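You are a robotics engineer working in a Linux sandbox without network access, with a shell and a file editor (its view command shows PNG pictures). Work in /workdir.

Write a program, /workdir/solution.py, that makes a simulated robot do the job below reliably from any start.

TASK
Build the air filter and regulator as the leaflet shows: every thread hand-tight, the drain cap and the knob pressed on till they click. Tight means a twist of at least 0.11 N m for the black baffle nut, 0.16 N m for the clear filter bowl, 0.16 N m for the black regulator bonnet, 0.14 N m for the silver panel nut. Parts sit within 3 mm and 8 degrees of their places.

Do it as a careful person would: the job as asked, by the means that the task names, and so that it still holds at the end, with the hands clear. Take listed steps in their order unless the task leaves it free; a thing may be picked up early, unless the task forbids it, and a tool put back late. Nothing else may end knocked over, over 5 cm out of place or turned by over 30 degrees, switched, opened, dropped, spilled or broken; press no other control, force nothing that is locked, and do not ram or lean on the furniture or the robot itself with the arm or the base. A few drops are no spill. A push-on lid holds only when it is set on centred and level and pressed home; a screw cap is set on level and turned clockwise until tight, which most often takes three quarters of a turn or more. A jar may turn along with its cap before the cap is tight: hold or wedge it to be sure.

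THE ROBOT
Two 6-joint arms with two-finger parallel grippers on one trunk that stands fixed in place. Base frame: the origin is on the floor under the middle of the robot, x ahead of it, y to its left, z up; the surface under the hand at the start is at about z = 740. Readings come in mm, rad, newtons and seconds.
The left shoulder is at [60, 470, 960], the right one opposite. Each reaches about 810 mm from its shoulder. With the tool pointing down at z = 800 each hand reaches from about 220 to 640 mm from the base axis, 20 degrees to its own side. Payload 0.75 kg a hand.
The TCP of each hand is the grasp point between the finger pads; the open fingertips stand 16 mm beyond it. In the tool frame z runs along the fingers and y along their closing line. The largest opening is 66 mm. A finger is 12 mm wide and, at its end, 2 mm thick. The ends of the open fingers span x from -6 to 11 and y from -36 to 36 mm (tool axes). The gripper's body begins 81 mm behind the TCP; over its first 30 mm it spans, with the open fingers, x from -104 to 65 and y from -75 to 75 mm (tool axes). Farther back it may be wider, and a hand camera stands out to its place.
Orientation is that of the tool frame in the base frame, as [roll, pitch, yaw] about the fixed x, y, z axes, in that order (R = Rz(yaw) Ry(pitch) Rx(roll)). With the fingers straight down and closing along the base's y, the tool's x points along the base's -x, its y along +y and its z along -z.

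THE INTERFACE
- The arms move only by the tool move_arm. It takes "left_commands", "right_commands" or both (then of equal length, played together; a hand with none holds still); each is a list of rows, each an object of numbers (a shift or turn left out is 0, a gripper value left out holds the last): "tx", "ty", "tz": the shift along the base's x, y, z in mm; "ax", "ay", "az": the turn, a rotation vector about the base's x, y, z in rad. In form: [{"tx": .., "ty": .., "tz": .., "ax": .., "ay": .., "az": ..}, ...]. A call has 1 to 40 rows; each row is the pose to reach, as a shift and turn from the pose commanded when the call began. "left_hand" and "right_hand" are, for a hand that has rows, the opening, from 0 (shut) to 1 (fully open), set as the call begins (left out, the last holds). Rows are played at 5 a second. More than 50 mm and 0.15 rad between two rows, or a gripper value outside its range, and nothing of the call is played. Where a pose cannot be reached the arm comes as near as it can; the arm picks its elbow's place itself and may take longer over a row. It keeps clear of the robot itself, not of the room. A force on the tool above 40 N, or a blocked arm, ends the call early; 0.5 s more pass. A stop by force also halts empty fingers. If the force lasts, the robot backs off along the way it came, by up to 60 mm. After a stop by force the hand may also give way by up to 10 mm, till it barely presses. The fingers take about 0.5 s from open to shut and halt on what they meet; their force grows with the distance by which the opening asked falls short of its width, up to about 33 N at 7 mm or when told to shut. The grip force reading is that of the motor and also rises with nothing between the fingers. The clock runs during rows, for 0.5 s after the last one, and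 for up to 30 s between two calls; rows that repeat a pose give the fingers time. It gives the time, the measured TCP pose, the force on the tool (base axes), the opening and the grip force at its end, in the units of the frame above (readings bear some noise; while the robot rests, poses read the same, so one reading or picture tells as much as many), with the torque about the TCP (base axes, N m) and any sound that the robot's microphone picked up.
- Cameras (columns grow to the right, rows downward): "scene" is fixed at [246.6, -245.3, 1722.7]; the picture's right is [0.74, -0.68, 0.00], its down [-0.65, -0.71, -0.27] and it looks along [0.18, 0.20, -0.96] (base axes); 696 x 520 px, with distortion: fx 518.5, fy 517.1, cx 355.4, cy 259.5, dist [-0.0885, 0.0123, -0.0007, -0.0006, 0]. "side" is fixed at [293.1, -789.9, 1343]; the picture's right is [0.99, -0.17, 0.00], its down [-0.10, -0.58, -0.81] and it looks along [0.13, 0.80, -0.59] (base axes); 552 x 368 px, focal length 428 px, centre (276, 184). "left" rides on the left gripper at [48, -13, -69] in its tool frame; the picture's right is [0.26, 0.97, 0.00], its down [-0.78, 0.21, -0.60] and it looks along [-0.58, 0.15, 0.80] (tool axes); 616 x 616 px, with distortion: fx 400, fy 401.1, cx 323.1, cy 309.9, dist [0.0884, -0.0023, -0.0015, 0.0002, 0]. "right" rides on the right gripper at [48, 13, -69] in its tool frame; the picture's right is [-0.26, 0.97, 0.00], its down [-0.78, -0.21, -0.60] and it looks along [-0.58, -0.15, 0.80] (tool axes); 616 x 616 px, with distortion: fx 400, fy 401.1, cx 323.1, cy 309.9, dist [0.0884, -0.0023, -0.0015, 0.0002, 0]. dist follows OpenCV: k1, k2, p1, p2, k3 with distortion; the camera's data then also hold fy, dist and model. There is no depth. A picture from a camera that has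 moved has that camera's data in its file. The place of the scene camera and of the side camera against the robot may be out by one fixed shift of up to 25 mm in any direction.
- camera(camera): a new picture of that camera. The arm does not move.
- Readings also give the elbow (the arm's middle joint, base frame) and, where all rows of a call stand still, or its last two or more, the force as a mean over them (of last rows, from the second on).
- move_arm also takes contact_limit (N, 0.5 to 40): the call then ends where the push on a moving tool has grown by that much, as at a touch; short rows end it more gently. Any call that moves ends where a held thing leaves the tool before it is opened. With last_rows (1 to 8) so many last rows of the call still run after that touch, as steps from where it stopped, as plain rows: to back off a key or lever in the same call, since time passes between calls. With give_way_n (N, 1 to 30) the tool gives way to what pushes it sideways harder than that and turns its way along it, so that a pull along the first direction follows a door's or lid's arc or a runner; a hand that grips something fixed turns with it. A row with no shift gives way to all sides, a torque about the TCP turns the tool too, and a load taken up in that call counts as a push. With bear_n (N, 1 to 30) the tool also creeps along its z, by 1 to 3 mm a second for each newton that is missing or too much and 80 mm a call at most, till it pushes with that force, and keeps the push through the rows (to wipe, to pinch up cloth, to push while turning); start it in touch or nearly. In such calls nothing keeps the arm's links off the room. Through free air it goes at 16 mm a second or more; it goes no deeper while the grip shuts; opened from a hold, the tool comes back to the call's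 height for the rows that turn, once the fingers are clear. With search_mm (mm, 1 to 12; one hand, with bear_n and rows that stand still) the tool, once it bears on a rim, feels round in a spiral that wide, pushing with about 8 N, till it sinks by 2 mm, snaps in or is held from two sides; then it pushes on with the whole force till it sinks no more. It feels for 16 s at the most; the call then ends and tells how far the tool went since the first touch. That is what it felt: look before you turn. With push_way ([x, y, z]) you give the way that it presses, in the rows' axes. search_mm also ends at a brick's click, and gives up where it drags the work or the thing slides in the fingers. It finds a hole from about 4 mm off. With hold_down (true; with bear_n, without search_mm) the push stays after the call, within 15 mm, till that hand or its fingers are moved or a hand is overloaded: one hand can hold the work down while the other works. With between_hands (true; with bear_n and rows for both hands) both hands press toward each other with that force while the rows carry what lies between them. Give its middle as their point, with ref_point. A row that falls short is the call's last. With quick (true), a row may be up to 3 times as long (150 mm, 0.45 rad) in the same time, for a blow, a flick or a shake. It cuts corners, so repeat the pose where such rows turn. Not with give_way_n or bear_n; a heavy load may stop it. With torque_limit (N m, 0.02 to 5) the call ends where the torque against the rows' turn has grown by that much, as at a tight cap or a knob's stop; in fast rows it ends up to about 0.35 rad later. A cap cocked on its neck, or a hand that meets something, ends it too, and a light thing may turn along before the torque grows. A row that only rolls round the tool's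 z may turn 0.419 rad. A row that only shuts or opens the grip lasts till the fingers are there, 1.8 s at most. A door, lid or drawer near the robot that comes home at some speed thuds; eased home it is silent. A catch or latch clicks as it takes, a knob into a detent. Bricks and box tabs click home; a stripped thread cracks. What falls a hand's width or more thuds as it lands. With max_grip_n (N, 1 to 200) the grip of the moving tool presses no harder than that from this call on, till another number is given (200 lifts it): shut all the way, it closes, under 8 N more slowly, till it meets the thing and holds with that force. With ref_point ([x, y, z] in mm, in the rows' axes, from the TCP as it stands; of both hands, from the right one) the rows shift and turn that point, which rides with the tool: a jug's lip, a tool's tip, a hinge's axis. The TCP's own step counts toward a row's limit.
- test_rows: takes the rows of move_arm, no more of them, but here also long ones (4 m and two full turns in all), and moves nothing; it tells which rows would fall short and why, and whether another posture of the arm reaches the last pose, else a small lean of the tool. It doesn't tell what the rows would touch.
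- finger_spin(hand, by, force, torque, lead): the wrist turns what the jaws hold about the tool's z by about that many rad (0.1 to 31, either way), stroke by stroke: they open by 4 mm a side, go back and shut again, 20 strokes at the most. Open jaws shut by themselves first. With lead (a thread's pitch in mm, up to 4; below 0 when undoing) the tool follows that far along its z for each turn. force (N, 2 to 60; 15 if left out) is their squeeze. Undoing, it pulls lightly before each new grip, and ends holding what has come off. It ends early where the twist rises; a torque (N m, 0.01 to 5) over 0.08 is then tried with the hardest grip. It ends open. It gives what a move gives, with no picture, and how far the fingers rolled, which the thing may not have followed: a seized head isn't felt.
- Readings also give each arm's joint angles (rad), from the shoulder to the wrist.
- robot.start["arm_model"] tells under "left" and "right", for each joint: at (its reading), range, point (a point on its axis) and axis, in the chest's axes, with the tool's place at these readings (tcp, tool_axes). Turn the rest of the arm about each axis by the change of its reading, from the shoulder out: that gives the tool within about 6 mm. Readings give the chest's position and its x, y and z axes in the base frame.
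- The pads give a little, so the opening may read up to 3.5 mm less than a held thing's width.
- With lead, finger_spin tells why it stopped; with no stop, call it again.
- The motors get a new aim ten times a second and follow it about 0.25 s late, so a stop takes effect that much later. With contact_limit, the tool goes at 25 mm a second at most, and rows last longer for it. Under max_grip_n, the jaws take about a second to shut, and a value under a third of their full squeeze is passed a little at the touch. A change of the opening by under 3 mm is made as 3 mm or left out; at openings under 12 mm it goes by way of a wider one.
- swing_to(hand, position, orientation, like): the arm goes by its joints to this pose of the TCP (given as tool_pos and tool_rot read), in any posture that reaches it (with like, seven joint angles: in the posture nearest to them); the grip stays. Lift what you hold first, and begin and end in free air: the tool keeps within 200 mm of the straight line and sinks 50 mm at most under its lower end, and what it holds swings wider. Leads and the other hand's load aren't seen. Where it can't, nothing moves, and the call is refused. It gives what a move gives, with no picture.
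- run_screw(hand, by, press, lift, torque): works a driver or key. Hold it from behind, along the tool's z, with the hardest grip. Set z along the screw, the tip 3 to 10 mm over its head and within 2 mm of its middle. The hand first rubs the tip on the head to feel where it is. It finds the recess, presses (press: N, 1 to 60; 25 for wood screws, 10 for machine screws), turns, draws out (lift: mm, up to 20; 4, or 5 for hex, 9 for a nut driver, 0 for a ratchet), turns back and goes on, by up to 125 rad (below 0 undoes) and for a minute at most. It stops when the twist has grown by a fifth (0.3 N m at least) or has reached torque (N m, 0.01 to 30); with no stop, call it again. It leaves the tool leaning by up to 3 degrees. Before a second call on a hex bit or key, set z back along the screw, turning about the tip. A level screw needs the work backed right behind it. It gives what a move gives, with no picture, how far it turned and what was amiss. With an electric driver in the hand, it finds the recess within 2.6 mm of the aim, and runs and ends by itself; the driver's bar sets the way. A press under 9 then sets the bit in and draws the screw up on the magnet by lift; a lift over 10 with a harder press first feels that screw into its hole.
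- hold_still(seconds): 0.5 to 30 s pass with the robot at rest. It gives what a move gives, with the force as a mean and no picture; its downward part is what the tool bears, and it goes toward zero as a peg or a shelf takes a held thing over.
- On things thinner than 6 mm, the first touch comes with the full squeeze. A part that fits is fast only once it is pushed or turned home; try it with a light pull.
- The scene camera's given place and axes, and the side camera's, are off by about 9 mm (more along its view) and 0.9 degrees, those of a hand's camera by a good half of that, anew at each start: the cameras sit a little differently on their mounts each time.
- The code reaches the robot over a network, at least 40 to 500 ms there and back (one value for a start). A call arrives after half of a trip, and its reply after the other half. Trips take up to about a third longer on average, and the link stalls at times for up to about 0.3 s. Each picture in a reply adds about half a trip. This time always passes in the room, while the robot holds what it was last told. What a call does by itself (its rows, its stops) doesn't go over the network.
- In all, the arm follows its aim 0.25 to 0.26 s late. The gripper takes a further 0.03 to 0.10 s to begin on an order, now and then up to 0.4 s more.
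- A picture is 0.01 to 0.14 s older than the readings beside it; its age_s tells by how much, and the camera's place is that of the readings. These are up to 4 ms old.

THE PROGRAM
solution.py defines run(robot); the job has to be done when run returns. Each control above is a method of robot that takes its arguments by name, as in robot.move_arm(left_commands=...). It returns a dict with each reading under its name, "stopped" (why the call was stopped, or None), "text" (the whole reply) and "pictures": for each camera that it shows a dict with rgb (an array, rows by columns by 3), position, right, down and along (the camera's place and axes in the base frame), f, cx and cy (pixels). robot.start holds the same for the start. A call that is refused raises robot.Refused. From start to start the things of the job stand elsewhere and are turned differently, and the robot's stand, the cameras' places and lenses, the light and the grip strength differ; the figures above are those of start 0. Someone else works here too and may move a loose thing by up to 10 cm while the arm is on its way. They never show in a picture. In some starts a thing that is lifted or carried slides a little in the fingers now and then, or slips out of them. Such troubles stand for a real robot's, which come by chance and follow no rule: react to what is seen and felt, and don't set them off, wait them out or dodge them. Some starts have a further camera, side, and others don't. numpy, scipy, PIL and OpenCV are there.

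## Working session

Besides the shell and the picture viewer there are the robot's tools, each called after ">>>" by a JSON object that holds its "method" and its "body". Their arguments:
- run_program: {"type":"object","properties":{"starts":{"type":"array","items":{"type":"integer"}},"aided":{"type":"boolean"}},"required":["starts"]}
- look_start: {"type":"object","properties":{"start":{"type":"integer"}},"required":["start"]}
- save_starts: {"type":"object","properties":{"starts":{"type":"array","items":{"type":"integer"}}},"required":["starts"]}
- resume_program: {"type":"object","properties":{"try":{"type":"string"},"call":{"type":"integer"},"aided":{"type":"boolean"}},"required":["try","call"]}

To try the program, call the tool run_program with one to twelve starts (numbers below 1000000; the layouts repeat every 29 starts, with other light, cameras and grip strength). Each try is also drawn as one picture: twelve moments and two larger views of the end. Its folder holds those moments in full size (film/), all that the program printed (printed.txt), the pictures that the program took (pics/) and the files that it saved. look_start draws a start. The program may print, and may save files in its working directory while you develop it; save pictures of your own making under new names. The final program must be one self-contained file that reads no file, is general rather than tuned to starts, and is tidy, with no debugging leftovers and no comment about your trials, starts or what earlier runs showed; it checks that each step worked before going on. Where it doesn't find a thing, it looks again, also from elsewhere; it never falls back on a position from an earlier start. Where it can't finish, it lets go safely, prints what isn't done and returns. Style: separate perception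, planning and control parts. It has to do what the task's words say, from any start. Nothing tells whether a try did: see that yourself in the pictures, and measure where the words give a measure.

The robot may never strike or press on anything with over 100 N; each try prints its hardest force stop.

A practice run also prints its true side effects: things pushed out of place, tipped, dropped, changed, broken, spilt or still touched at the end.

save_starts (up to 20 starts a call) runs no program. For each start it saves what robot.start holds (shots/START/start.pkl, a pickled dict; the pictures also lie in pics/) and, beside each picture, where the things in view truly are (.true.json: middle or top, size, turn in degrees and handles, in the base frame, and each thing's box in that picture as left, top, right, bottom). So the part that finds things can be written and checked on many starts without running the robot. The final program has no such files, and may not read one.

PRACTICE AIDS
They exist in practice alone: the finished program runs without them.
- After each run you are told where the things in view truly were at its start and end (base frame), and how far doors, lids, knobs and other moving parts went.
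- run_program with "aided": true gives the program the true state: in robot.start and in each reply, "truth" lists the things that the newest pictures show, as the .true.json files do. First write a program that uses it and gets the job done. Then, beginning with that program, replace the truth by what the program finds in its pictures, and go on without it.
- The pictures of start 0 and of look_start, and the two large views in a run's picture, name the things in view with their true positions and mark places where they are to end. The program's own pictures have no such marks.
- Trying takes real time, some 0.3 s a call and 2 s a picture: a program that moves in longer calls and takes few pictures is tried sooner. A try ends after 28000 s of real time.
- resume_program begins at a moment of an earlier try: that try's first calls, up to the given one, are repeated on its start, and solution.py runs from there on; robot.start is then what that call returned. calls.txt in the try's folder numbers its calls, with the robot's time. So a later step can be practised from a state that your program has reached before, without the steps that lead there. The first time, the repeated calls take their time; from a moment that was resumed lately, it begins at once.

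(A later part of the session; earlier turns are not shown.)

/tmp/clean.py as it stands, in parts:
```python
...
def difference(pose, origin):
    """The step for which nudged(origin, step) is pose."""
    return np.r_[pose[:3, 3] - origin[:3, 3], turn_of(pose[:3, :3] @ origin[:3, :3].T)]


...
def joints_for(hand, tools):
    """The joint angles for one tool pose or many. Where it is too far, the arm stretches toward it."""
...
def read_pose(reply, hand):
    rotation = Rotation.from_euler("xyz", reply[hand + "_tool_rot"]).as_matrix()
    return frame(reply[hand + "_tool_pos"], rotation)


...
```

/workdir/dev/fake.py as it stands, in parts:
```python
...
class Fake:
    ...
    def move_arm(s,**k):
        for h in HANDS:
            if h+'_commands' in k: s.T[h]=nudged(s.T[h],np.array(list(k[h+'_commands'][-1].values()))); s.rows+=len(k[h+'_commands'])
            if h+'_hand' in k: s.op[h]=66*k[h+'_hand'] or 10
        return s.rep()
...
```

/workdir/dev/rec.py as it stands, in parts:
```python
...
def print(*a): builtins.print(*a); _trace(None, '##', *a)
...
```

View /workdir/runs/049_start109/film.png

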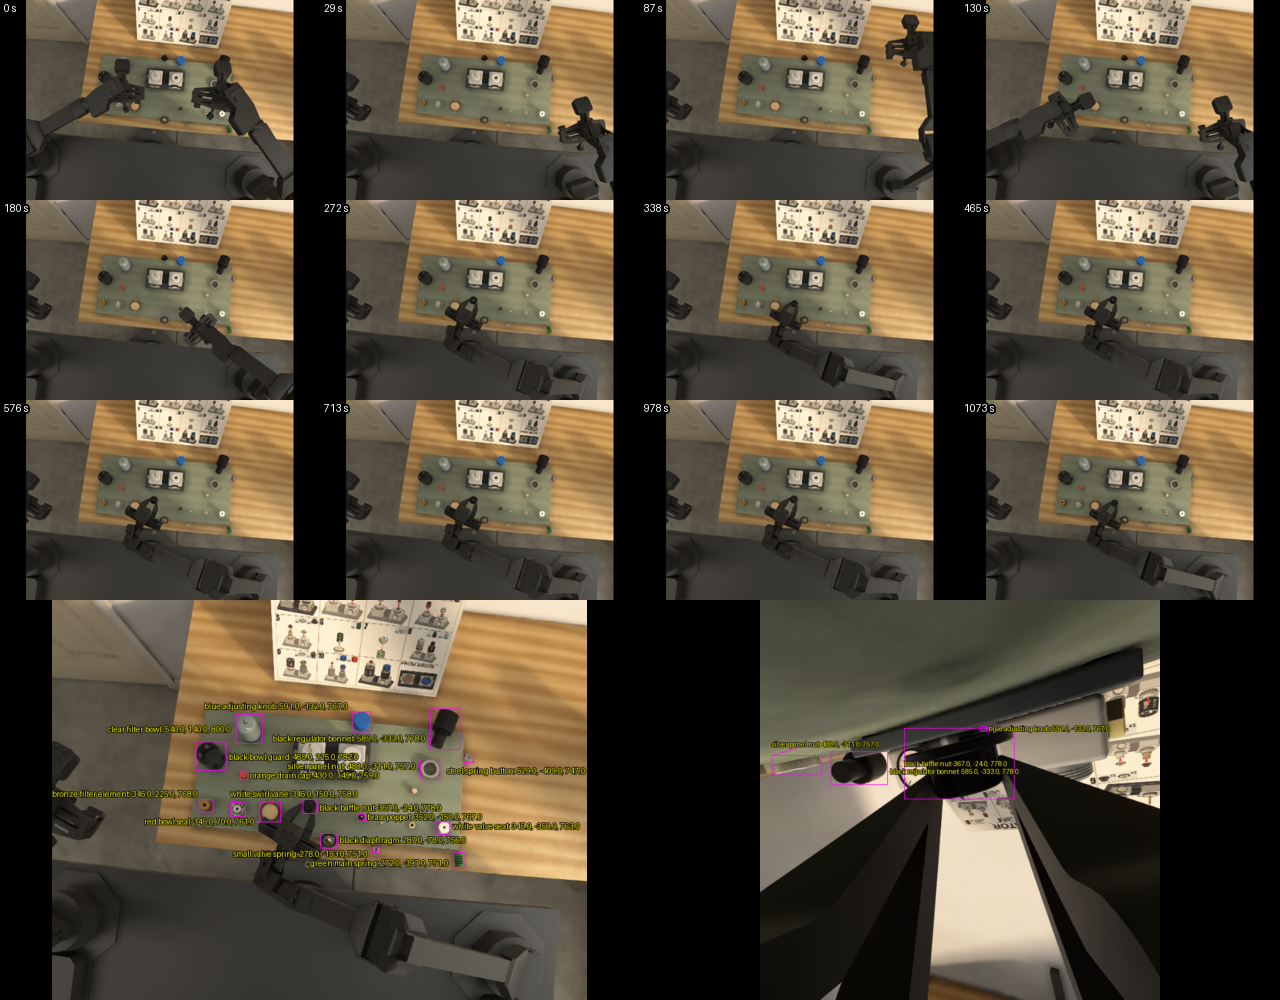

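```bash
cd /workdir && grep -n -A12 "^FOREARM_SHAPE\|^GRIPPER_SHAPES" src/20_shapes.py | head -40; cat dev/afresh.py; cat > dev/e31.py <<'EOF'
def run(robot):
    P=read_pose(robot.start,'right'); builtins.print(P.round(2), joints_for('right',P).round(2).tolist())
    def rows(P,poses): return [dict(zip(("tx","ty","tz","ax","ay","az"),difference(q,P).tolist())) for q in poses]
    r=robot.test_rows(right_commands=[dict(tz=-5.0*k) for k in range(1,10)]); builtins.print(r['text'][:1500])
    r=robot.move_arm(right_commands=[dict(tz=-5.0*k) for k in range(1,5)]); builtins.print(r['text'][:400])
EOF
sh mk.sh dev/e31.py
```

```text
208:GRIPPER_SHAPES = {hand: [
209-    prism([(-22, -75), (24, -75), (24, -103), (-22, -103)], -75, 75),
210-    prism([(54, -69), (64, -81), (47, -94), (41, -77)], 3 * SENSE[hand], 24 * SENSE[hand]),
211-    prism([(-60, -105), (-100, -100), (-112, -128), (-75, -141)], -23, 23),
212-    prism([(-35, -103), (26, -103), (26, -215), (-35, -215)], -30, 30)] for hand in HANDS}
213:FOREARM_SHAPE = prism([(-30, 25), (30, 25), (30, -FOREARM), (-30, -FOREARM)], -30, 30)
214-
215-
216-@lru_cache(maxsize=64)
217-def finger_shapes(opening):
218-    """Both fingers in the tool frame."""
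219-    shapes = []
220-    for side in (1, -1):
221-        blade, knuckle, edges = ((np.array(corners) + [0, opening / 2, 0]) * [1, side, 1]
222-                                 for corners in (FINGER_BLADE, FINGER_KNUCKLE, FINGER_EDGES))
223-        shapes += [Hull(blade, [(start, end, np.zeros(3)) for start, end in edges]), Hull(knuckle)]
224-    return shapes
# resume a clean run: begin afresh with the first DONE parts home
def run(robot):
    pics = {h: robot.camera(camera=h) for h in HANDS}
    class R:
        start = {**robot.hold_still(seconds=0.5), 'pictures': {h: pics[h]['pictures'][h] for h in HANDS}}; Refused = robot.Refused
        def __getattr__(s, f): return getattr(robot, f)
    job = begin(R(), None); job.robot.base = BASE + 3; t0 = time.time()
    try:
        parts = job.scene.parts
        for p in parts[:DONE]: p.on = p.home = True; job.scene.suppose_seated(p)
        job.wake()
        job.search(parts[DONE:])
        go(job)
    except Setback as e: print('SETBACK', e)
    finally: job.robot.save(); print('calls', job.robot.n(), 'real %.0f' % (time.time() - t0))
```

>>> {"method": "resume_program", "body": {"try": "049_start109", "call": 70, "aided": true}}

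```text
start 109: the program ran to its end; ended at 245 s after 2 calls; force stops 0; side effects: fr baffle is still touched; picture: runs/050_start109/film.png
truly, at the start (base frame, mm): red bowl seal middle [345.0, 70.0, 761.0], turned -90.0 degrees; white swirl vane middle [345.0, 150.0, 758.0], turned -90.0 degrees; bronze filter element middle [345.0, 225.0, 768.0], turned -90.0 degrees; black bowl guard middle [465.0, 225.0, 782.0], turned -90.0 degrees; small valve spring middle [278.0, -193.0, 751.0], turned 175.0 degrees; brass poppet middle [352.0, -150.0, 767.0], turned 29.0 degrees; white valve seat middle [345.0, -350.0, 763.0], turned -90.0 degrees; black diaphragm middle [287.0, -78.0, 756.0], turned -17.0 degrees; green main spring middle [272.0, -397.0, 751.0], turned -79.0 degrees; steel spring button middle [529.0, -409.0, 747.0], turned -31.0 degrees; black baffle nut middle [605.0, -50.0, 755.0], turned 98.0 degrees; clear filter bowl middle [540.0, 140.0, 800.0], turned -90.0 degrees; orange drain cap middle [430.0, 145.0, 759.0], turned -90.0 degrees; black regulator bonnet middle [583.0, -337.0, 778.0], turned 158.0 degrees; silver panel nut middle [488.0, -311.0, 757.0], turned -99.0 degrees; blue adjusting knob middle [591.0, -132.0, 767.0], turned -12.0 degrees
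truly, at the end (base frame, mm): red bowl seal middle [345.0, 70.0, 761.0], turned -90.0 degrees; white swirl vane middle [345.0, 150.0, 758.0], turned -90.0 degrees; bronze filter element middle [345.0, 225.0, 768.0], turned -90.0 degrees; black bowl guard middle [465.0, 225.0, 782.0], turned -90.0 degrees; small valve spring middle [278.0, -193.0, 751.0], turned 175.0 degrees; brass poppet middle [352.0, -150.0, 767.0], turned 29.0 degrees; white valve seat middle [345.0, -350.0, 763.0], turned -90.0 degrees; black diaphragm middle [287.0, -78.0, 756.0], turned -17.0 degrees; green main spring middle [272.0, -397.0, 751.0], turned -79.0 degrees; steel spring button middle [529.0, -409.0, 747.0], turned -31.0 degrees; black baffle nut middle [365.0, -23.0, 770.0], turned 59.0 degrees; clear filter bowl middle [540.0, 140.0, 800.0], turned -90.0 degrees; orange drain cap middle [430.0, 145.0, 759.0], turned -90.0 degrees; black regulator bonnet middle [585.0, -333.0, 778.0], turned 72.0 degrees; silver panel nut middle [488.0, -311.0, 757.0], turned -99.0 degrees; blue adjusting knob middle [591.0, -132.0, 767.0], turned -12.0 degrees
[[ -0.3   0.3   0.9 360.5]
 [  0.1   0.9  -0.3 -13.8]
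 [ -0.9   0.   -0.3 807.5]
 [  0.    0.    0.    1. ]] [1.34, 1.04, 1.19, -1.25, 1.41, 2.26]
right hand would fall short: row 4, 5, 6, 7, 8, 9 (row 4: the arm would meet the robot's body; short by 6.0 mm and 0.0 rad; no clear posture reaches the last pose from here; it does with the tool turned by [0.087, 0.244, 0.017] rad about the base axes)
time_s: 245.1
left_tool_pos: [294.9, 370.9, 1019.7]
left_tool_rot: [-3.14, 0.242, 2.698]
left_ft_force: [5.5, -3.7, 3.3]
left_wrist_torque: [0.12, 0.18, -0.04]
left_grip_width: 65.9
left_grasp_force: 0.0
left_joint angles: [0.387, -0.496, 0.0, 2.196, 0.016, 1.201, -0.059]
left_elbow: [-24.0, 503.9, 1252.2]
right_tool_pos: [360.6, -13.9, 793.6]
right_tool_rot: [3.014, 1.222, 2.704]
right_ft_force:
```

```bash
cd /workdir && ls && wc -l src/*
```

```text
dev
geo.py
lib.py
mk.sh
pics
runs
sheet.py
shots
solution.py
src
src_037
src_039
src_040
src_041
src_042
src_043
src_046
src_047
src_049
start0
strip.py
tr.sh
v
   105 src/00_head.py
    68 src/10_robot.py
   224 src/20_shapes.py
   218 src/25_picture.py
   155 src/30_belief.py
   173 src/35_catalog.py
   216 src/40_scene.py
   379 src/45_finding.py
   386 src/50_planning.py
   153 src/60_control.py
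   130 src/65_search.py
   233 src/70_handling.py
   153 src/80_job.py
  2593 total
```

```bash
cd /workdir && cat src/00_head.py && cat mk.sh strip.py
```

```text
"""Assemble the air filter and regulator shown on the leaflet.

Perception fits the known shapes of the things to the hand cameras' pictures, and from that keeps
one belief about where the things are and how far the arms' readings are off.
Planning chooses grasps, views and paths that the arms can reach with room to spare.
Control moves the soft joints, takes and sets on the parts, turns the threads and presses the caps.
The job takes the parts in the leaflet's order, checks each step, and tries again after a setback.
"""
from dataclasses import dataclass, replace
from functools import cached_property, lru_cache, partial, reduce
from itertools import accumulate, cycle, islice, product, takewhile

import cv2
import numpy as np
from scipy.spatial import ConvexHull, KDTree
from scipy.spatial.transform import Rotation


class Setback(Exception):
    """A step did not go as planned."""


# =====================================================================================
# Geometry (mm, rad; poses are 4 x 4 matrices)
# =====================================================================================

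UP = np.array([0.0, 0.0, 1.0])
GOLDEN_ANGLE = np.pi * (3 - np.sqrt(5))


def unit(v):
    v = np.asarray(v, float)
    return v / np.maximum(np.linalg.norm(v, axis=-1, keepdims=True), 1e-12)


def turn(rotvec):
    return cv2.Rodrigues(np.asarray(rotvec, float))[0]


def turn_of(rotation):
    return Rotation.from_matrix(rotation).as_rotvec()


def about_axis(axis, angles):
    """The rotation about a coordinate axis, for one angle or many."""
    a, b = (axis + 1) % 3, (axis + 2) % 3
    rotation = np.zeros(np.shape(angles) + (3, 3))
    rotation[..., axis, axis] = 1
    rotation[..., a, a] = rotation[..., b, b] = np.cos(angles)
    rotation[..., b, a] = np.sin(angles)
    rotation[..., a, b] = -rotation[..., b, a]
    return rotation


about_x, about_y, about_z = (partial(about_axis, axis) for axis in range(3))


def turn_between(a, b):
    """The smallest rotation that takes the direction a to the direction b."""
    axis = np.cross(a, b)
    if np.linalg.norm(axis) < 1e-9:
        return np.eye(3) if np.dot(a, b) > 0 else turn(np.pi * unit(np.cross(a, [0.6, 0.8, 0.1])))
    return turn(unit(axis) * angle_between(a, b))


def angle_between(a, b):
    return float(np.arctan2(np.linalg.norm(np.cross(a, b)), np.dot(a, b)))


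def wrap(angle):
    return (angle + np.pi) % (2 * np.pi) - np.pi


def frame(position=(0, 0, 0), rotation=np.eye(3)):
    pose = np.zeros(np.broadcast_shapes(np.shape(position)[:-1], np.shape(rotation)[:-2]) + (4, 4))
    pose[..., :3, :3], pose[..., :3, 3], pose[..., 3, 3] = rotation, position, 1
    return pose


def inverse(pose):
    back = np.swapaxes(pose[..., :3, :3], -1, -2)
    return frame(-(back @ pose[..., :3, 3:])[..., 0], back)


def apply(pose, points):
    return np.asarray(points, float) @ pose[:3, :3].T + pose[:3, 3]


def nudged(pose, step):
    """The pose shifted by step[:3] and turned about its origin by step[3:], in outer axes."""
    return frame(pose[:3, 3] + step[:3], turn(step[3:]) @ pose[:3, :3])


def shifted(pose, shift):
    return frame(pose[..., :3, 3] + shift, pose[..., :3, :3])


def difference(pose, origin):
    """The step for which nudged(origin, step) is pose."""
    return np.r_[pose[:3, 3] - origin[:3, 3], turn_of(pose[:3, :3] @ origin[:3, :3].T)]


def swung(pose, pivot, rotation):
    """The pose turned about a point."""
    return frame(pivot + rotation @ (pose[:3, 3] - pivot), rotation @ pose[:3, :3])
#!/bin/sh
# usage: sh mk.sh dev/eN.py
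cat src/*.py dev/rec.py "$@" > solution.py
import glob, re, ast, sys
src = ''.join(open(f).read() for f in sorted(glob.glob('/workdir/src/*.py')))
out = ''.join(l for l in src.splitlines(True) if not re.match(r'\s*(self\.|crew\.|self\.crew\.)(trace|check)\(.*\)\s*$', l))
assert 'trace(' not in out.replace('np.trace(', '') and '.tz(' not in out and '.off(' not in out
ast.parse(out)
open(sys.argv[1] if len(sys.argv) > 1 else '/workdir/solution.py', 'w').write(out)
print(len(out.splitlines()), 'lines; longest', max(map(len, out.splitlines())))
```

```bash
cd /workdir && cat src/10_robot.py src/50_planning.py
```

```text
# =====================================================================================
# The robot's arms
# =====================================================================================

HANDS = ("left", "right")
OTHER = {"left": "right", "right": "left"}
UPPER_ARM, FOREARM, WRIST_TO_TCP, ELBOW_BEND = 305.85, 300.0, 199.75, 0.196
SHOULDER = {"left": np.array([60.0, 470.0, 960.0]), "right": np.array([60.0, -470.0, 960.0])}
SENSE = {"left": -1.0, "right": 1.0}
JOINT_RANGE = np.array([[-2.9, -1.6, 0.5, -2.9, 0.2, -3.0], [2.9, 1.205, 2.85, 2.9, 2.1, 3.0]])
STIFFNESS = np.array([43, 265, 300, 78, 105, 16])  # N m per rad
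LEAST_BEND = 0.3
FULL_OPENING = 66.0


def joint_steps(hand, joints):
    """The frame of each joint in that of the joint before it, and last the tool's."""
    waist, shoulder, elbow, forearm, wrist, roll = np.moveaxis(joints, -1, 0)
    sense = SENSE[hand]
    return [frame(SHOULDER[hand], about_z(sense * waist)),
            frame(rotation=about_y(shoulder + ELBOW_BEND)),
            frame((0, 0, UPPER_ARM), about_y(elbow - ELBOW_BEND)),
            frame((0, 0, FOREARM), about_z(sense * forearm)),
            frame(rotation=about_y(wrist)),
            frame(rotation=about_z(sense * roll)),
            frame((0, 0, WRIST_TO_TCP))]


def tool_at(hand, joints):
    return reduce(np.matmul, joint_steps(hand, joints))


def joints_for(hand, tools):
    """The joint angles for one tool pose or many. Where it is too far, the arm stretches toward it."""
    x, y, z = np.moveaxis(tools[..., :3, 3] - tools[..., :3, 2] * WRIST_TO_TCP - SHOULDER[hand], -1, 0)
    bend = np.arccos(np.clip((x * x + y * y + z * z - UPPER_ARM ** 2 - FOREARM ** 2)
                             / (2 * UPPER_ARM * FOREARM), -1, np.cos(LEAST_BEND)))
    heading = np.arctan2(y, x)
    lean = (np.arctan2(np.hypot(x, y), z)
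            - np.arctan2(FOREARM * np.sin(bend), UPPER_ARM + FOREARM * np.cos(bend)))
    rest = about_y(-lean - bend) @ about_z(-heading) @ tools[..., :3, :3]
    sense = SENSE[hand]
    return np.stack([sense * heading, lean - ELBOW_BEND, bend + ELBOW_BEND,
                     sense * np.arctan2(rest[..., 1, 2], rest[..., 0, 2]),
                     np.arccos(np.clip(rest[..., 2, 2], -1, 1)),
                     sense * np.arctan2(rest[..., 2, 1], -rest[..., 2, 0])], -1)


def joint_room(joints):
    """How far the joints are from the nearest end of their ranges."""
    return np.minimum(joints - JOINT_RANGE[0], JOINT_RANGE[1] - joints).min(-1)


def tool_jacobian(hand, joints):
    tool = tool_at(hand, joints)
    return np.array([difference(near, tool) for near in tool_at(hand, joints + 1e-5 * np.eye(6))]).T / 1e-5


def tool_axes(heading, tilt):
    """The tool pointing down, then tilted toward the heading, with its closing line level."""
    return about_z(heading) @ about_y(np.pi - tilt)


def read_pose(reply, hand):
    rotation = Rotation.from_euler("xyz", reply[hand + "_tool_rot"]).as_matrix()
    return frame(reply[hand + "_tool_pos"], rotation)


# =====================================================================================
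# Planning: where the gripper has room, and how a part gets from where it is to its seat
# =====================================================================================

TILTS = np.radians(np.arange(-180, 180, 5))
SPINS = np.radians(np.arange(0, 360, 10))
PLAIN_MANNERS = np.array([(spin, 0, 0) for spin in SPINS])  # spin, further tilt and cant
ALL_MANNERS = np.radians(list(product(range(0, 360, 5), (0, 2.5), range(-36, 37, 12))))
ARMS_APART = 38.0


class Obstacles:
    """The room, the body and the known parts, as upright columns. Parts may be thought away, or built in."""

    def __init__(self, scene, without=(), built=()):
        things = [(ROOM_SHAPES, np.eye(4)), ([MAT] + STANDS + LEAFLET, scene.mat.pose),
                  (BODY_SHAPES + [STUD_ROOM], scene.body.pose)]
        things += [(part.shapes, part.pose) for part in scene.parts if (part.known or part.on) and part not in without]
        things += [(part.shapes, scene.seat_of(part.kind)) for part in built]
        self.columns = np.array([column for shapes, pose in things for shape in shapes
                                 for column in shape.columns(pose)], np.float32)

    def distance(self, points):
        """How far each point is from the nearest column, up to 30 mm."""
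        points, nearest = points.astype(np.float32), np.full(points.shape[:-1], 30, np.float32)
        middle = points.reshape(-1, 3).sum(0) / max(nearest.size, 1)
        spread = np.linalg.norm(points[..., :2] - middle[:2], axis=-1).max(initial=0)
        for column in self.columns[beside(self.columns, middle) < spread + 30]:
            low = points[..., 2] < column[6] + 30
            off, above = beside(column, points[low])[:, 0], points[low][:, 2] - column[6]
            nearest[low] = np.minimum(nearest[low], np.where(off > 0, np.hypot(off, np.maximum(above, 0)), above))
        return nearest


@lru_cache(maxsize=None)
def gripper_skin(hand, opening):
    """Points on the gripper, and how much room each wants."""
    fingers = [shape.skin(9) for shape in finger_shapes(opening)]
    points = np.vstack(fingers + [shape.skin(14) for shape in GRIPPER_SHAPES[hand]])
    points = points[points[:, 2] > -150]
    return points, np.clip(0.06 * (17 - points[:, 2]), 0.2, 5)


def crowding(obstacles, grasps, tools):
    """The cost of having the gripper in each of these poses."""
    def room(points, tools):
        return obstacles.distance(points @ np.swapaxes(tools[:, :3, :3], 1, 2) + tools[:, None, :3, 3])

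    points, wanted = gripper_skin(grasps.hand, round(grasps.opening))
    least = np.minimum(wanted - 1.5, grasps.hold.berth)
    cost, tips = np.full(len(tools), np.inf), points[:, 2] > 10
    hopeful = (room(points[::17], tools) > least[::17]).all(1)
    spare = room(points, tools[hopeful]) - wanted
    lack = np.where((spare > least - wanted).all(1), np.maximum(-spare.min(1), 0), np.inf)
    cost[hopeful] = 2 * np.exp(-spare[:, ~tips].min(1) / 4) + np.exp(-spare[:, tips].min(1) / 1.5) + 4 * lack
    return cost


@lru_cache(maxsize=None)
def arm_skins(hand):
    """Points on the forearm and on the open gripper, each in its own frame."""
    gripper = finger_shapes(FULL_OPENING) + GRIPPER_SHAPES[hand]
    return FOREARM_SHAPE.skin(30), np.vstack([shape.skin(20) for shape in gripper])


def swept(hand, path):
    """Points on an arm in each of its postures along a path."""
    frames = list(accumulate(joint_steps(hand, np.atleast_2d(path)), np.matmul))
    links = zip((frames[3], frames[6]), arm_skins(hand))
    return np.vstack([apply(pose, skin) for poses, skin in links for pose in poses])


def arms_gap(hand, path, other_path):
    """How near the arms come to each other on their paths, up to 60 mm."""
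    return min(KDTree(swept(OTHER[hand], other_path)).query(swept(hand, path), distance_upper_bound=60)[0].min(), 60)


def strain(angles):
    """The cost of an arm's posture: it is least sure when stretched, or with its wrist wound up."""
    elbow, forearm, wrist, roll = np.moveaxis(angles[..., 2:], -1, 0)
    cost = (6 * np.maximum(1.1 - elbow, 0) ** 2 + 100 * np.maximum(0.8 - elbow, 0) ** 2
            + 4 * np.maximum(0.5 - wrist, 0) ** 2 + 0.05 * (forearm ** 2 + roll ** 2)
            + 20 * np.maximum(np.abs(roll) - 2.6, 0) ** 2)
    return np.where(joint_room(angles) > 0, cost, np.inf)


@dataclass
class Grasp:
    """The tool leans from the part's axis by the tilt, toward the spin. With a cant, the closing
    line is not square to the axis, and the part swings round as the fingers shut."""
    hand: str
    hold: Hold
    tilt: float
    spin: float
    cant: float = 0.0

    @property
    def opening(self):
        return min(self.hold.width + self.hold.room, FULL_OPENING)

    @property
    def pinch(self):
        """The point of the part's axis at the height of the hold, in the tool's frame."""
        across = TIP_MIDDLE + self.hold.across * np.sign(self.tilt + 0.01)
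        return np.stack(np.broadcast_arrays(across, self.hold.aside, 17 - self.hold.depth), -1)

    @property
    def tool(self):
        """In the part's frame."""
        return (frame(UP * self.hold.height, about_z(self.spin))
                @ frame((0, -self.hold.aside, 0), about_x(self.cant) @ about_y(np.pi - self.tilt))
                @ frame(-self.pinch * [1, 0, 1]))


class Access:
    """How well a part in some pose can be taken or left: costs by hand, hold, tilt and manner."""

    def __init__(self, scene, obstacles, pose, holds, manners=PLAIN_MANNERS, lift=40.0, tilts=(-4, 4), shunned=()):
        self.holds, self.pose, self.manners = holds, pose, manners
        self.costs = np.full((len(HANDS), len(holds), len(TILTS), len(manners)), np.inf)
        spin, nod, cant = np.broadcast_to(manners.T[:, None], (3, *self.costs.shape[2:]))
        tilt = TILTS[:, None] + nod
        for (i, hand), (j, hold) in product(enumerate(HANDS), enumerate(holds)):
            grasps = Grasp(hand, hold, tilt, spin, cant)
            tools = pose @ grasps.tool
            lean, slope = np.arccos(np.clip(-tools[..., 2, 2], -1, 1)), np.abs(tools[..., 2, 1])
            cost = lean ** 2 + 10 * slope ** 2 + 10 * cant ** 2 + hold.dislike
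            for tool in shunned:
                cost += 3 * np.exp(-np.square((tools - tool) * [2, 2, 2, 0.05]).sum((-1, -2)))
            fit = ((lean < 1.1) & (slope < 0.6) & (tilt > tilts[0]) & (tilt < tilts[1])
                   & (np.abs(cant) * hold.width < 7) & (np.abs(tilt) >= hold.tilts[0]) & (np.abs(tilt) < hold.tilts[1]))
            for rise in (0, lift):
                cost[fit] += strain(scene.hands[hand].angles_for(shifted(tools[fit], rise * UP))) / 2
                fit &= np.isfinite(cost)
            self.costs[i, j][fit] = cost[fit] + crowding(obstacles, grasps, tools[fit])
        self.best = self.costs.min(-1)

    def grasp(self, index):
        hand, hold, tilt = index
        spin, nod, cant = self.manners[self.costs[index].argmin()]
        return Grasp(HANDS[hand], self.holds[hold], TILTS[tilt] + nod, spin, cant)


def access_where_it_lies(scene, obstacles, part, pose):
    """In plain ways if they are easy, else in all ways, and if need be with a snug hold."""
    holds = part.kind.holds
    snug = [replace(hold, depth=1, room=5, dislike=hold.dislike + 1.5, berth=0) for hold in holds]
    tried = []
    for options in ((holds, PLAIN_MANNERS), (holds, ALL_MANNERS), (snug, ALL_MANNERS)):
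        tried.append(Access(scene, obstacles, pose, *options, shunned=part.missed))
        if tried[-1].best.min() < 3.5:
            break
    return min(tried, key=lambda access: access.best.min())


def either_way(part):
    """A part's pose, and the reverse one too if it lies and is the same at both ends."""
    return [part.pose] + [part.pose @ part.kind.reversal] * int(part.kind.reversible and part.pose[2, 2] < 0.7)


class Carry:
    """The best way to take a part from one pose and leave it in another."""

    EFFORT = 1.5

    def __init__(self, source, goal, to_seat=False):
        costs = source.best + goal.best
        index = np.unravel_index(costs.argmin(), costs.shape)
        self.cost, self.to_seat = costs[index] + self.EFFORT, to_seat
        self.source, self.take, self.goal, self.leave = source, source.grasp(index), goal, goal.grasp(index)


def free_places(scene, obstacles, kind, rotations, count):
    """Poses in which a part, turned in one of these ways, could rest at roomy spots of the mat."""
    grid = np.array(list(product(np.arange(-160, 50, 12), np.arange(-270, 310, 12), [0])))
    grid = apply(scene.mat.pose, grid[((grid > MAT.low + kind.reach) & (grid < MAT.high - kind.reach))[:, :2].all(1)])
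    standing = obstacles.columns[obstacles.columns[:, 6] > MAT_TOP + 2]
    room = beside(standing, grid).min(1)
    for _ in range(count):
        spot = grid[room.argmax()].copy()
        room[np.linalg.norm(grid - spot, axis=1) < 70] = 0
        for rotation in rotations:
            pose = Rest(kind, rotation, MAT_TOP, ()).along(spot, -UP)
            if beside(standing, apply(pose, kind.shape.rings)).min() > 10:
                yield pose


def tilted_by(tilt):
    return about_z(np.arange(8) * np.pi / 4) @ about_y(tilt)


def on_its_side(kind):
    return tilted_by(min(kind.rests, key=lambda tilt: abs(tilt - np.pi / 2)))


def best_carry(scene, kind, sources, obstacles, to_seat):
    """The next carry on a part's way to its seat: there at once, or to stand or lie on the mat.
    A flat part that is upside down may also be left aslant, from where it falls on its bottom."""
    access, least = partial(Access, scene, obstacles, holds=kind.holds), min(source.best.min() for source in sources)
    if np.isinf(least):
        return None
    seat = access(scene.seat_of(kind, kind.seat + kind.proud), lift=kind.entry - kind.seat + 15, tilts=(-0.3, 0.9))
    totals = {carry: carry.cost for carry in (Carry(source, seat, to_seat) for source in sources if to_seat)}
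    onward = {seat: 0.0}
    aslant = tilted_by(0.7) if kind.radius > kind.height and sources[0].pose[2, 2] < -0.2 else []
    for rotations, count, enough in (([np.eye(3)], 5, 5), (aslant, 3, 5), (on_its_side(kind), 3, 7.5)):
        if min(totals.values(), default=np.inf) < least + enough:
            break
        stops = list(onward.items())
        for place in map(access, free_places(scene, obstacles, kind, rotations, count)):
            onward[place] = 3.5 if rotations is aslant else min(
                place.best.min() + 14, *(Carry(place, stop).cost + cost for stop, cost in stops))
            for source in sources:
                carry = Carry(source, place)
                totals[carry] = carry.cost + onward[place]
    return min((carry for carry in totals if np.isfinite(carry.cost)), key=totals.get, default=None)


def plan_carry(scene, part, to_seat=True):
    obstacles = Obstacles(scene, [part])
    sources = [access_where_it_lies(scene, obstacles, part, pose) for pose in either_way(part)]
    return best_carry(scene, part.kind, sources, obstacles, to_seat)


def plan_clearing(scene, part):
    """A carry that takes a part from where the growing assembly would come to bar it, if it lies there."""
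    before = scene.parts[:scene.parts.index(part)]
    now, then = Obstacles(scene, [part]), Obstacles(scene, [part, *before], before)
    later = min(Access(scene, then, pose, part.kind.holds).best.min() for pose in either_way(part))
    if later < 3.5:
        return None
    sources = [access_where_it_lies(scene, now, part, pose) for pose in either_way(part)]
    if min(source.best.min() for source in sources) > later - 0.5:
        return None
    return best_carry(scene, part.kind, sources, Obstacles(scene, [part], before), to_seat=False)


def hindrances(scene, part, carry):
    """The loose parts round one that is hard to take, nearest first, if it would be much easier without them."""
    cost = carry.source.best.min() if carry else np.inf
    gaps = {other: np.linalg.norm(other.middle - part.middle) - other.kind.reach - part.kind.reach
            for other in scene.parts if other is not part and other.known and not other.on}
    near = sorted((other for other in gaps if gaps[other] < 80), key=gaps.get)
    if cost < 10 or not near:
        return []
    alone = access_where_it_lies(scene, Obstacles(scene, [part, *near]), part, part.pose)
    return near if alone.best.min() < cost - 5 else []


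def plan_putting_down(scene, part, grasp):
    """How and where a part that is held with this grasp can be left on the mat, if it can be upright."""
    obstacles = Obstacles(scene, [part])
    index = HANDS.index(grasp.hand), 0, np.abs(TILTS - grasp.tilt).argmin()
    for rotations in ([np.eye(3)], on_its_side(part.kind), [about_y(np.pi)]):
        for pose in free_places(scene, obstacles, part.kind, rotations, 5):
            place = Access(scene, obstacles, pose, [grasp.hold], tilts=(grasp.tilt - 0.1, grasp.tilt + 0.1))
            if place.best[index] < 6 + grasp.hold.dislike:
                return place.grasp(index), pose
    raise Setback("there is no room to put it down")


def plan_stroke(scene, part):
    """The grasps, in clockwise order, of the widest easy stroke that turns a part on its thread."""
    kind = part.kind
    holds = [Hold(hold.height - hold.depth, hold.width, 0, across=2)
             for hold in kind.holds if not hold.aside and not hold.tilts[0]]
    access = Access(scene, Obstacles(scene, [part]), scene.seat_of(kind), holds, lift=12, tilts=(-0.01, 0.9))
    worths = 4.5 - np.minimum(access.costs, 100)
    runs = [sum(np.roll(worths, back, -1) for back in range(count)) for count in range(4, 15)]
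    extra, hand, hold, tilt, first = np.unravel_index(np.argmax(runs), np.shape(runs))
    if np.max(runs) < -50:
        raise Setback("there is no room to turn it")
    return [Grasp(HANDS[hand], holds[hold], TILTS[tilt], spin)
            for spin in SPINS[first] - np.arange(0, SPINS[extra + 3] + 0.02, 0.12)]


def plan_push(scene, part):
    """The grasp that presses a part down. Where it leans, a finger comes down on its higher side."""
    access = Access(scene, Obstacles(scene, [part]), scene.seat_of(part.kind), [part.kind.push],
                    lift=25, tilts=(0.15, 0.7))
    if np.isinf(access.best.min()):
        raise Setback("there is no room to press it")
    access.costs += 60 * (about_z(SPINS)[:, :, 0] @ part.seen_from(scene.body)[:3, 2]) ** 2
    return access.grasp(np.unravel_index(access.costs.argmin(), access.costs.shape)[:3])


def cruise_height(scene, held):
    """The height of the tool at which it, and what it holds, pass over everything."""
    top = max([scene.body.pose[2, 3] + STUD_TOP] + [
        column[-1] for part in scene.parts if (part.known or part.on) and part is not held
        for column in part.kind.shape.columns(part.pose)])
    return top + 45 + (0 if held is None else np.linalg.norm(held.seen_from(held.parent)[:3, 3]))


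def flight(model, goal, height):
    """Joint angles that take a tool straight up to the height, across, and straight down to the goal."""
    def climb(tool):
        rise = max(height - tool[2, 3], 0)
        return shifted(tool, np.outer(np.linspace(0, rise, int(rise / 25) + 2), UP))

    up, down = climb(model.tool.pose), climb(goal)[::-1]
    ends = model.angles_for(np.array([up[-1], down[0]]))
    across = model.truly_at(np.linspace(*ends, int(np.abs(ends[1] - ends[0]).max() / 0.12) + 2))
    across[:, 2, 3] = np.maximum(across[:, 2, 3], np.linspace(*across[[0, -1], 2, 3], len(across)))
    poses = np.concatenate([up, across, down])
    moves = np.r_[False, np.abs(np.diff(poses, axis=0)).max((1, 2)) > 0.02]
    return np.clip(model.angles_for(poses[moves] if moves.any() else poses[-1:]), *JOINT_RANGE)


def flight_is_clear(scene, hand, goal):
    """Whether an empty hand gets to a goal without coming near the other arm, or nearer than it is."""
    model, other = scene.hands[hand], scene.hands[OTHER[hand]]
    gap = arms_gap(hand, flight(model, goal, cruise_height(scene, None)), other.angles)
    return gap > min(ARMS_APART, arms_gap(hand, model.angles, other.angles)) - 5


def heading_to(hand, point):
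    return np.arctan2(*(point - SHOULDER[hand])[1::-1])


def plan_view(scene, hand, point, distance, elevation, aside=0.0, other_tools=()):
    """A tool pose from which its camera sees a point past the fingers, as near to the wish as may be.
    It keeps clear of the other arm, as that is now and with its tool in each of the given poses."""
    model, other, obstacles = scene.hands[hand], scene.hands[OTHER[hand]], Obstacles(scene)
    other_path = [other.angles] + [other.angles_for(tool) for tool in other_tools]
    far, tilt, spin = np.array(list(product(distance * np.array([1, 1.1, 1.2, 1.4, 1.7]),
                                            np.radians(range(-25, 66, 5)), np.radians(range(-70, 71, 10))))).T
    camera = model.camera.seen_from(model.tool)
    sight = camera[:3, :3] @ unit([0, -0.36, 1])
    tools = frame(point, tool_axes(heading_to(hand, point) + spin, tilt)) @ frame(-camera[:3, 3] - np.outer(far, sight))
    angles, steepness = model.angles_for(tools), np.arcsin(-(tools[:, :3, :3] @ sight)[:, 2])
    cost = 0.3 * strain(angles) + 8 * (steepness - elevation) ** 2 + 2 * (spin - aside) ** 2 + 3 * (far / distance - 1)
    order = np.argsort(cost)
    points, _ = gripper_skin(hand, round(FULL_OPENING))
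    for index in order[np.isfinite(cost[order])]:
        if (obstacles.distance(apply(tools[index], points)).min() > 22
                and arms_gap(hand, angles[index], other_path) > ARMS_APART
                and flight_is_clear(scene, hand, tools[index])):
            return tools[index]
    raise Setback("no camera can be brought to look there")


def search_spots():
    """Places in the mat's frame that cover where a part may lie."""
    low, high = WORK_AREA.low + [20, 120, 0], WORK_AREA.high - [40, 20, 0]
    spots = np.array(list(product(*np.linspace(low[:2], high[:2], 21).T, [0])))
    return spots[beside(GROUND[2:3], spots)[:, 0] > 5]


def next_spot(spots, last):
    """Where to look so as to see the most spots, above all those near where something last was."""
    def nearness(points, span):
        return np.exp(-(np.linalg.norm(spots[:, None] - points, axis=2) / span) ** 4)

    worth = 1 + (100 * nearness(np.array(last), 120).max(1) if last else 0.002 * (spots[:, 1] + 450))
    return spots[(worth @ nearness(spots, 150)).argmax()]


def parking(hand):
    return frame(SHOULDER[hand] + [230, 90 * SENSE[hand], 60], tool_axes(0.35 * SENSE[hand], 0.2))


def way_in(scene, kind, height):
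    """A part's pose at some height: over what guides it at first, and on the true axis in the end."""
    goal, guide = scene.seat_of(kind, height), scene.guide_of(kind)
    if guide is None:
        return goal
    aside = (apply(guide.pose, UP * guide.kind.height) - goal[:3, 3]) * [1, 1, 0]
    return shifted(goal, aside * np.clip((height - kind.seat) / (kind.entry - kind.seat - 3), 0, 1))


def next_try(catches):
    """How far aside a part's way in most likely is, after it has caught at these offsets."""
    grid = np.array(list(product(np.linspace(-4, 4, 33), repeat=2)))
    odds = np.exp(-np.square(grid).sum(1) / 4)
    for catch in catches:
        odds *= 1 - 0.9 * np.exp(-np.square(grid - catch).sum(1) / 2.5)
    return np.r_[grid[odds.argmax()], 0]


def aligned(tool, part, goal):
    """Where a tool must be for a part, which now has this pose with it, to stand at the goal."""
    tool = swung(tool, part[:3, 3], turn_between(part[:3, 2], goal[:3, 2]))
    return shifted(tool, goal[:3, 3] - part[:3, 3])
```

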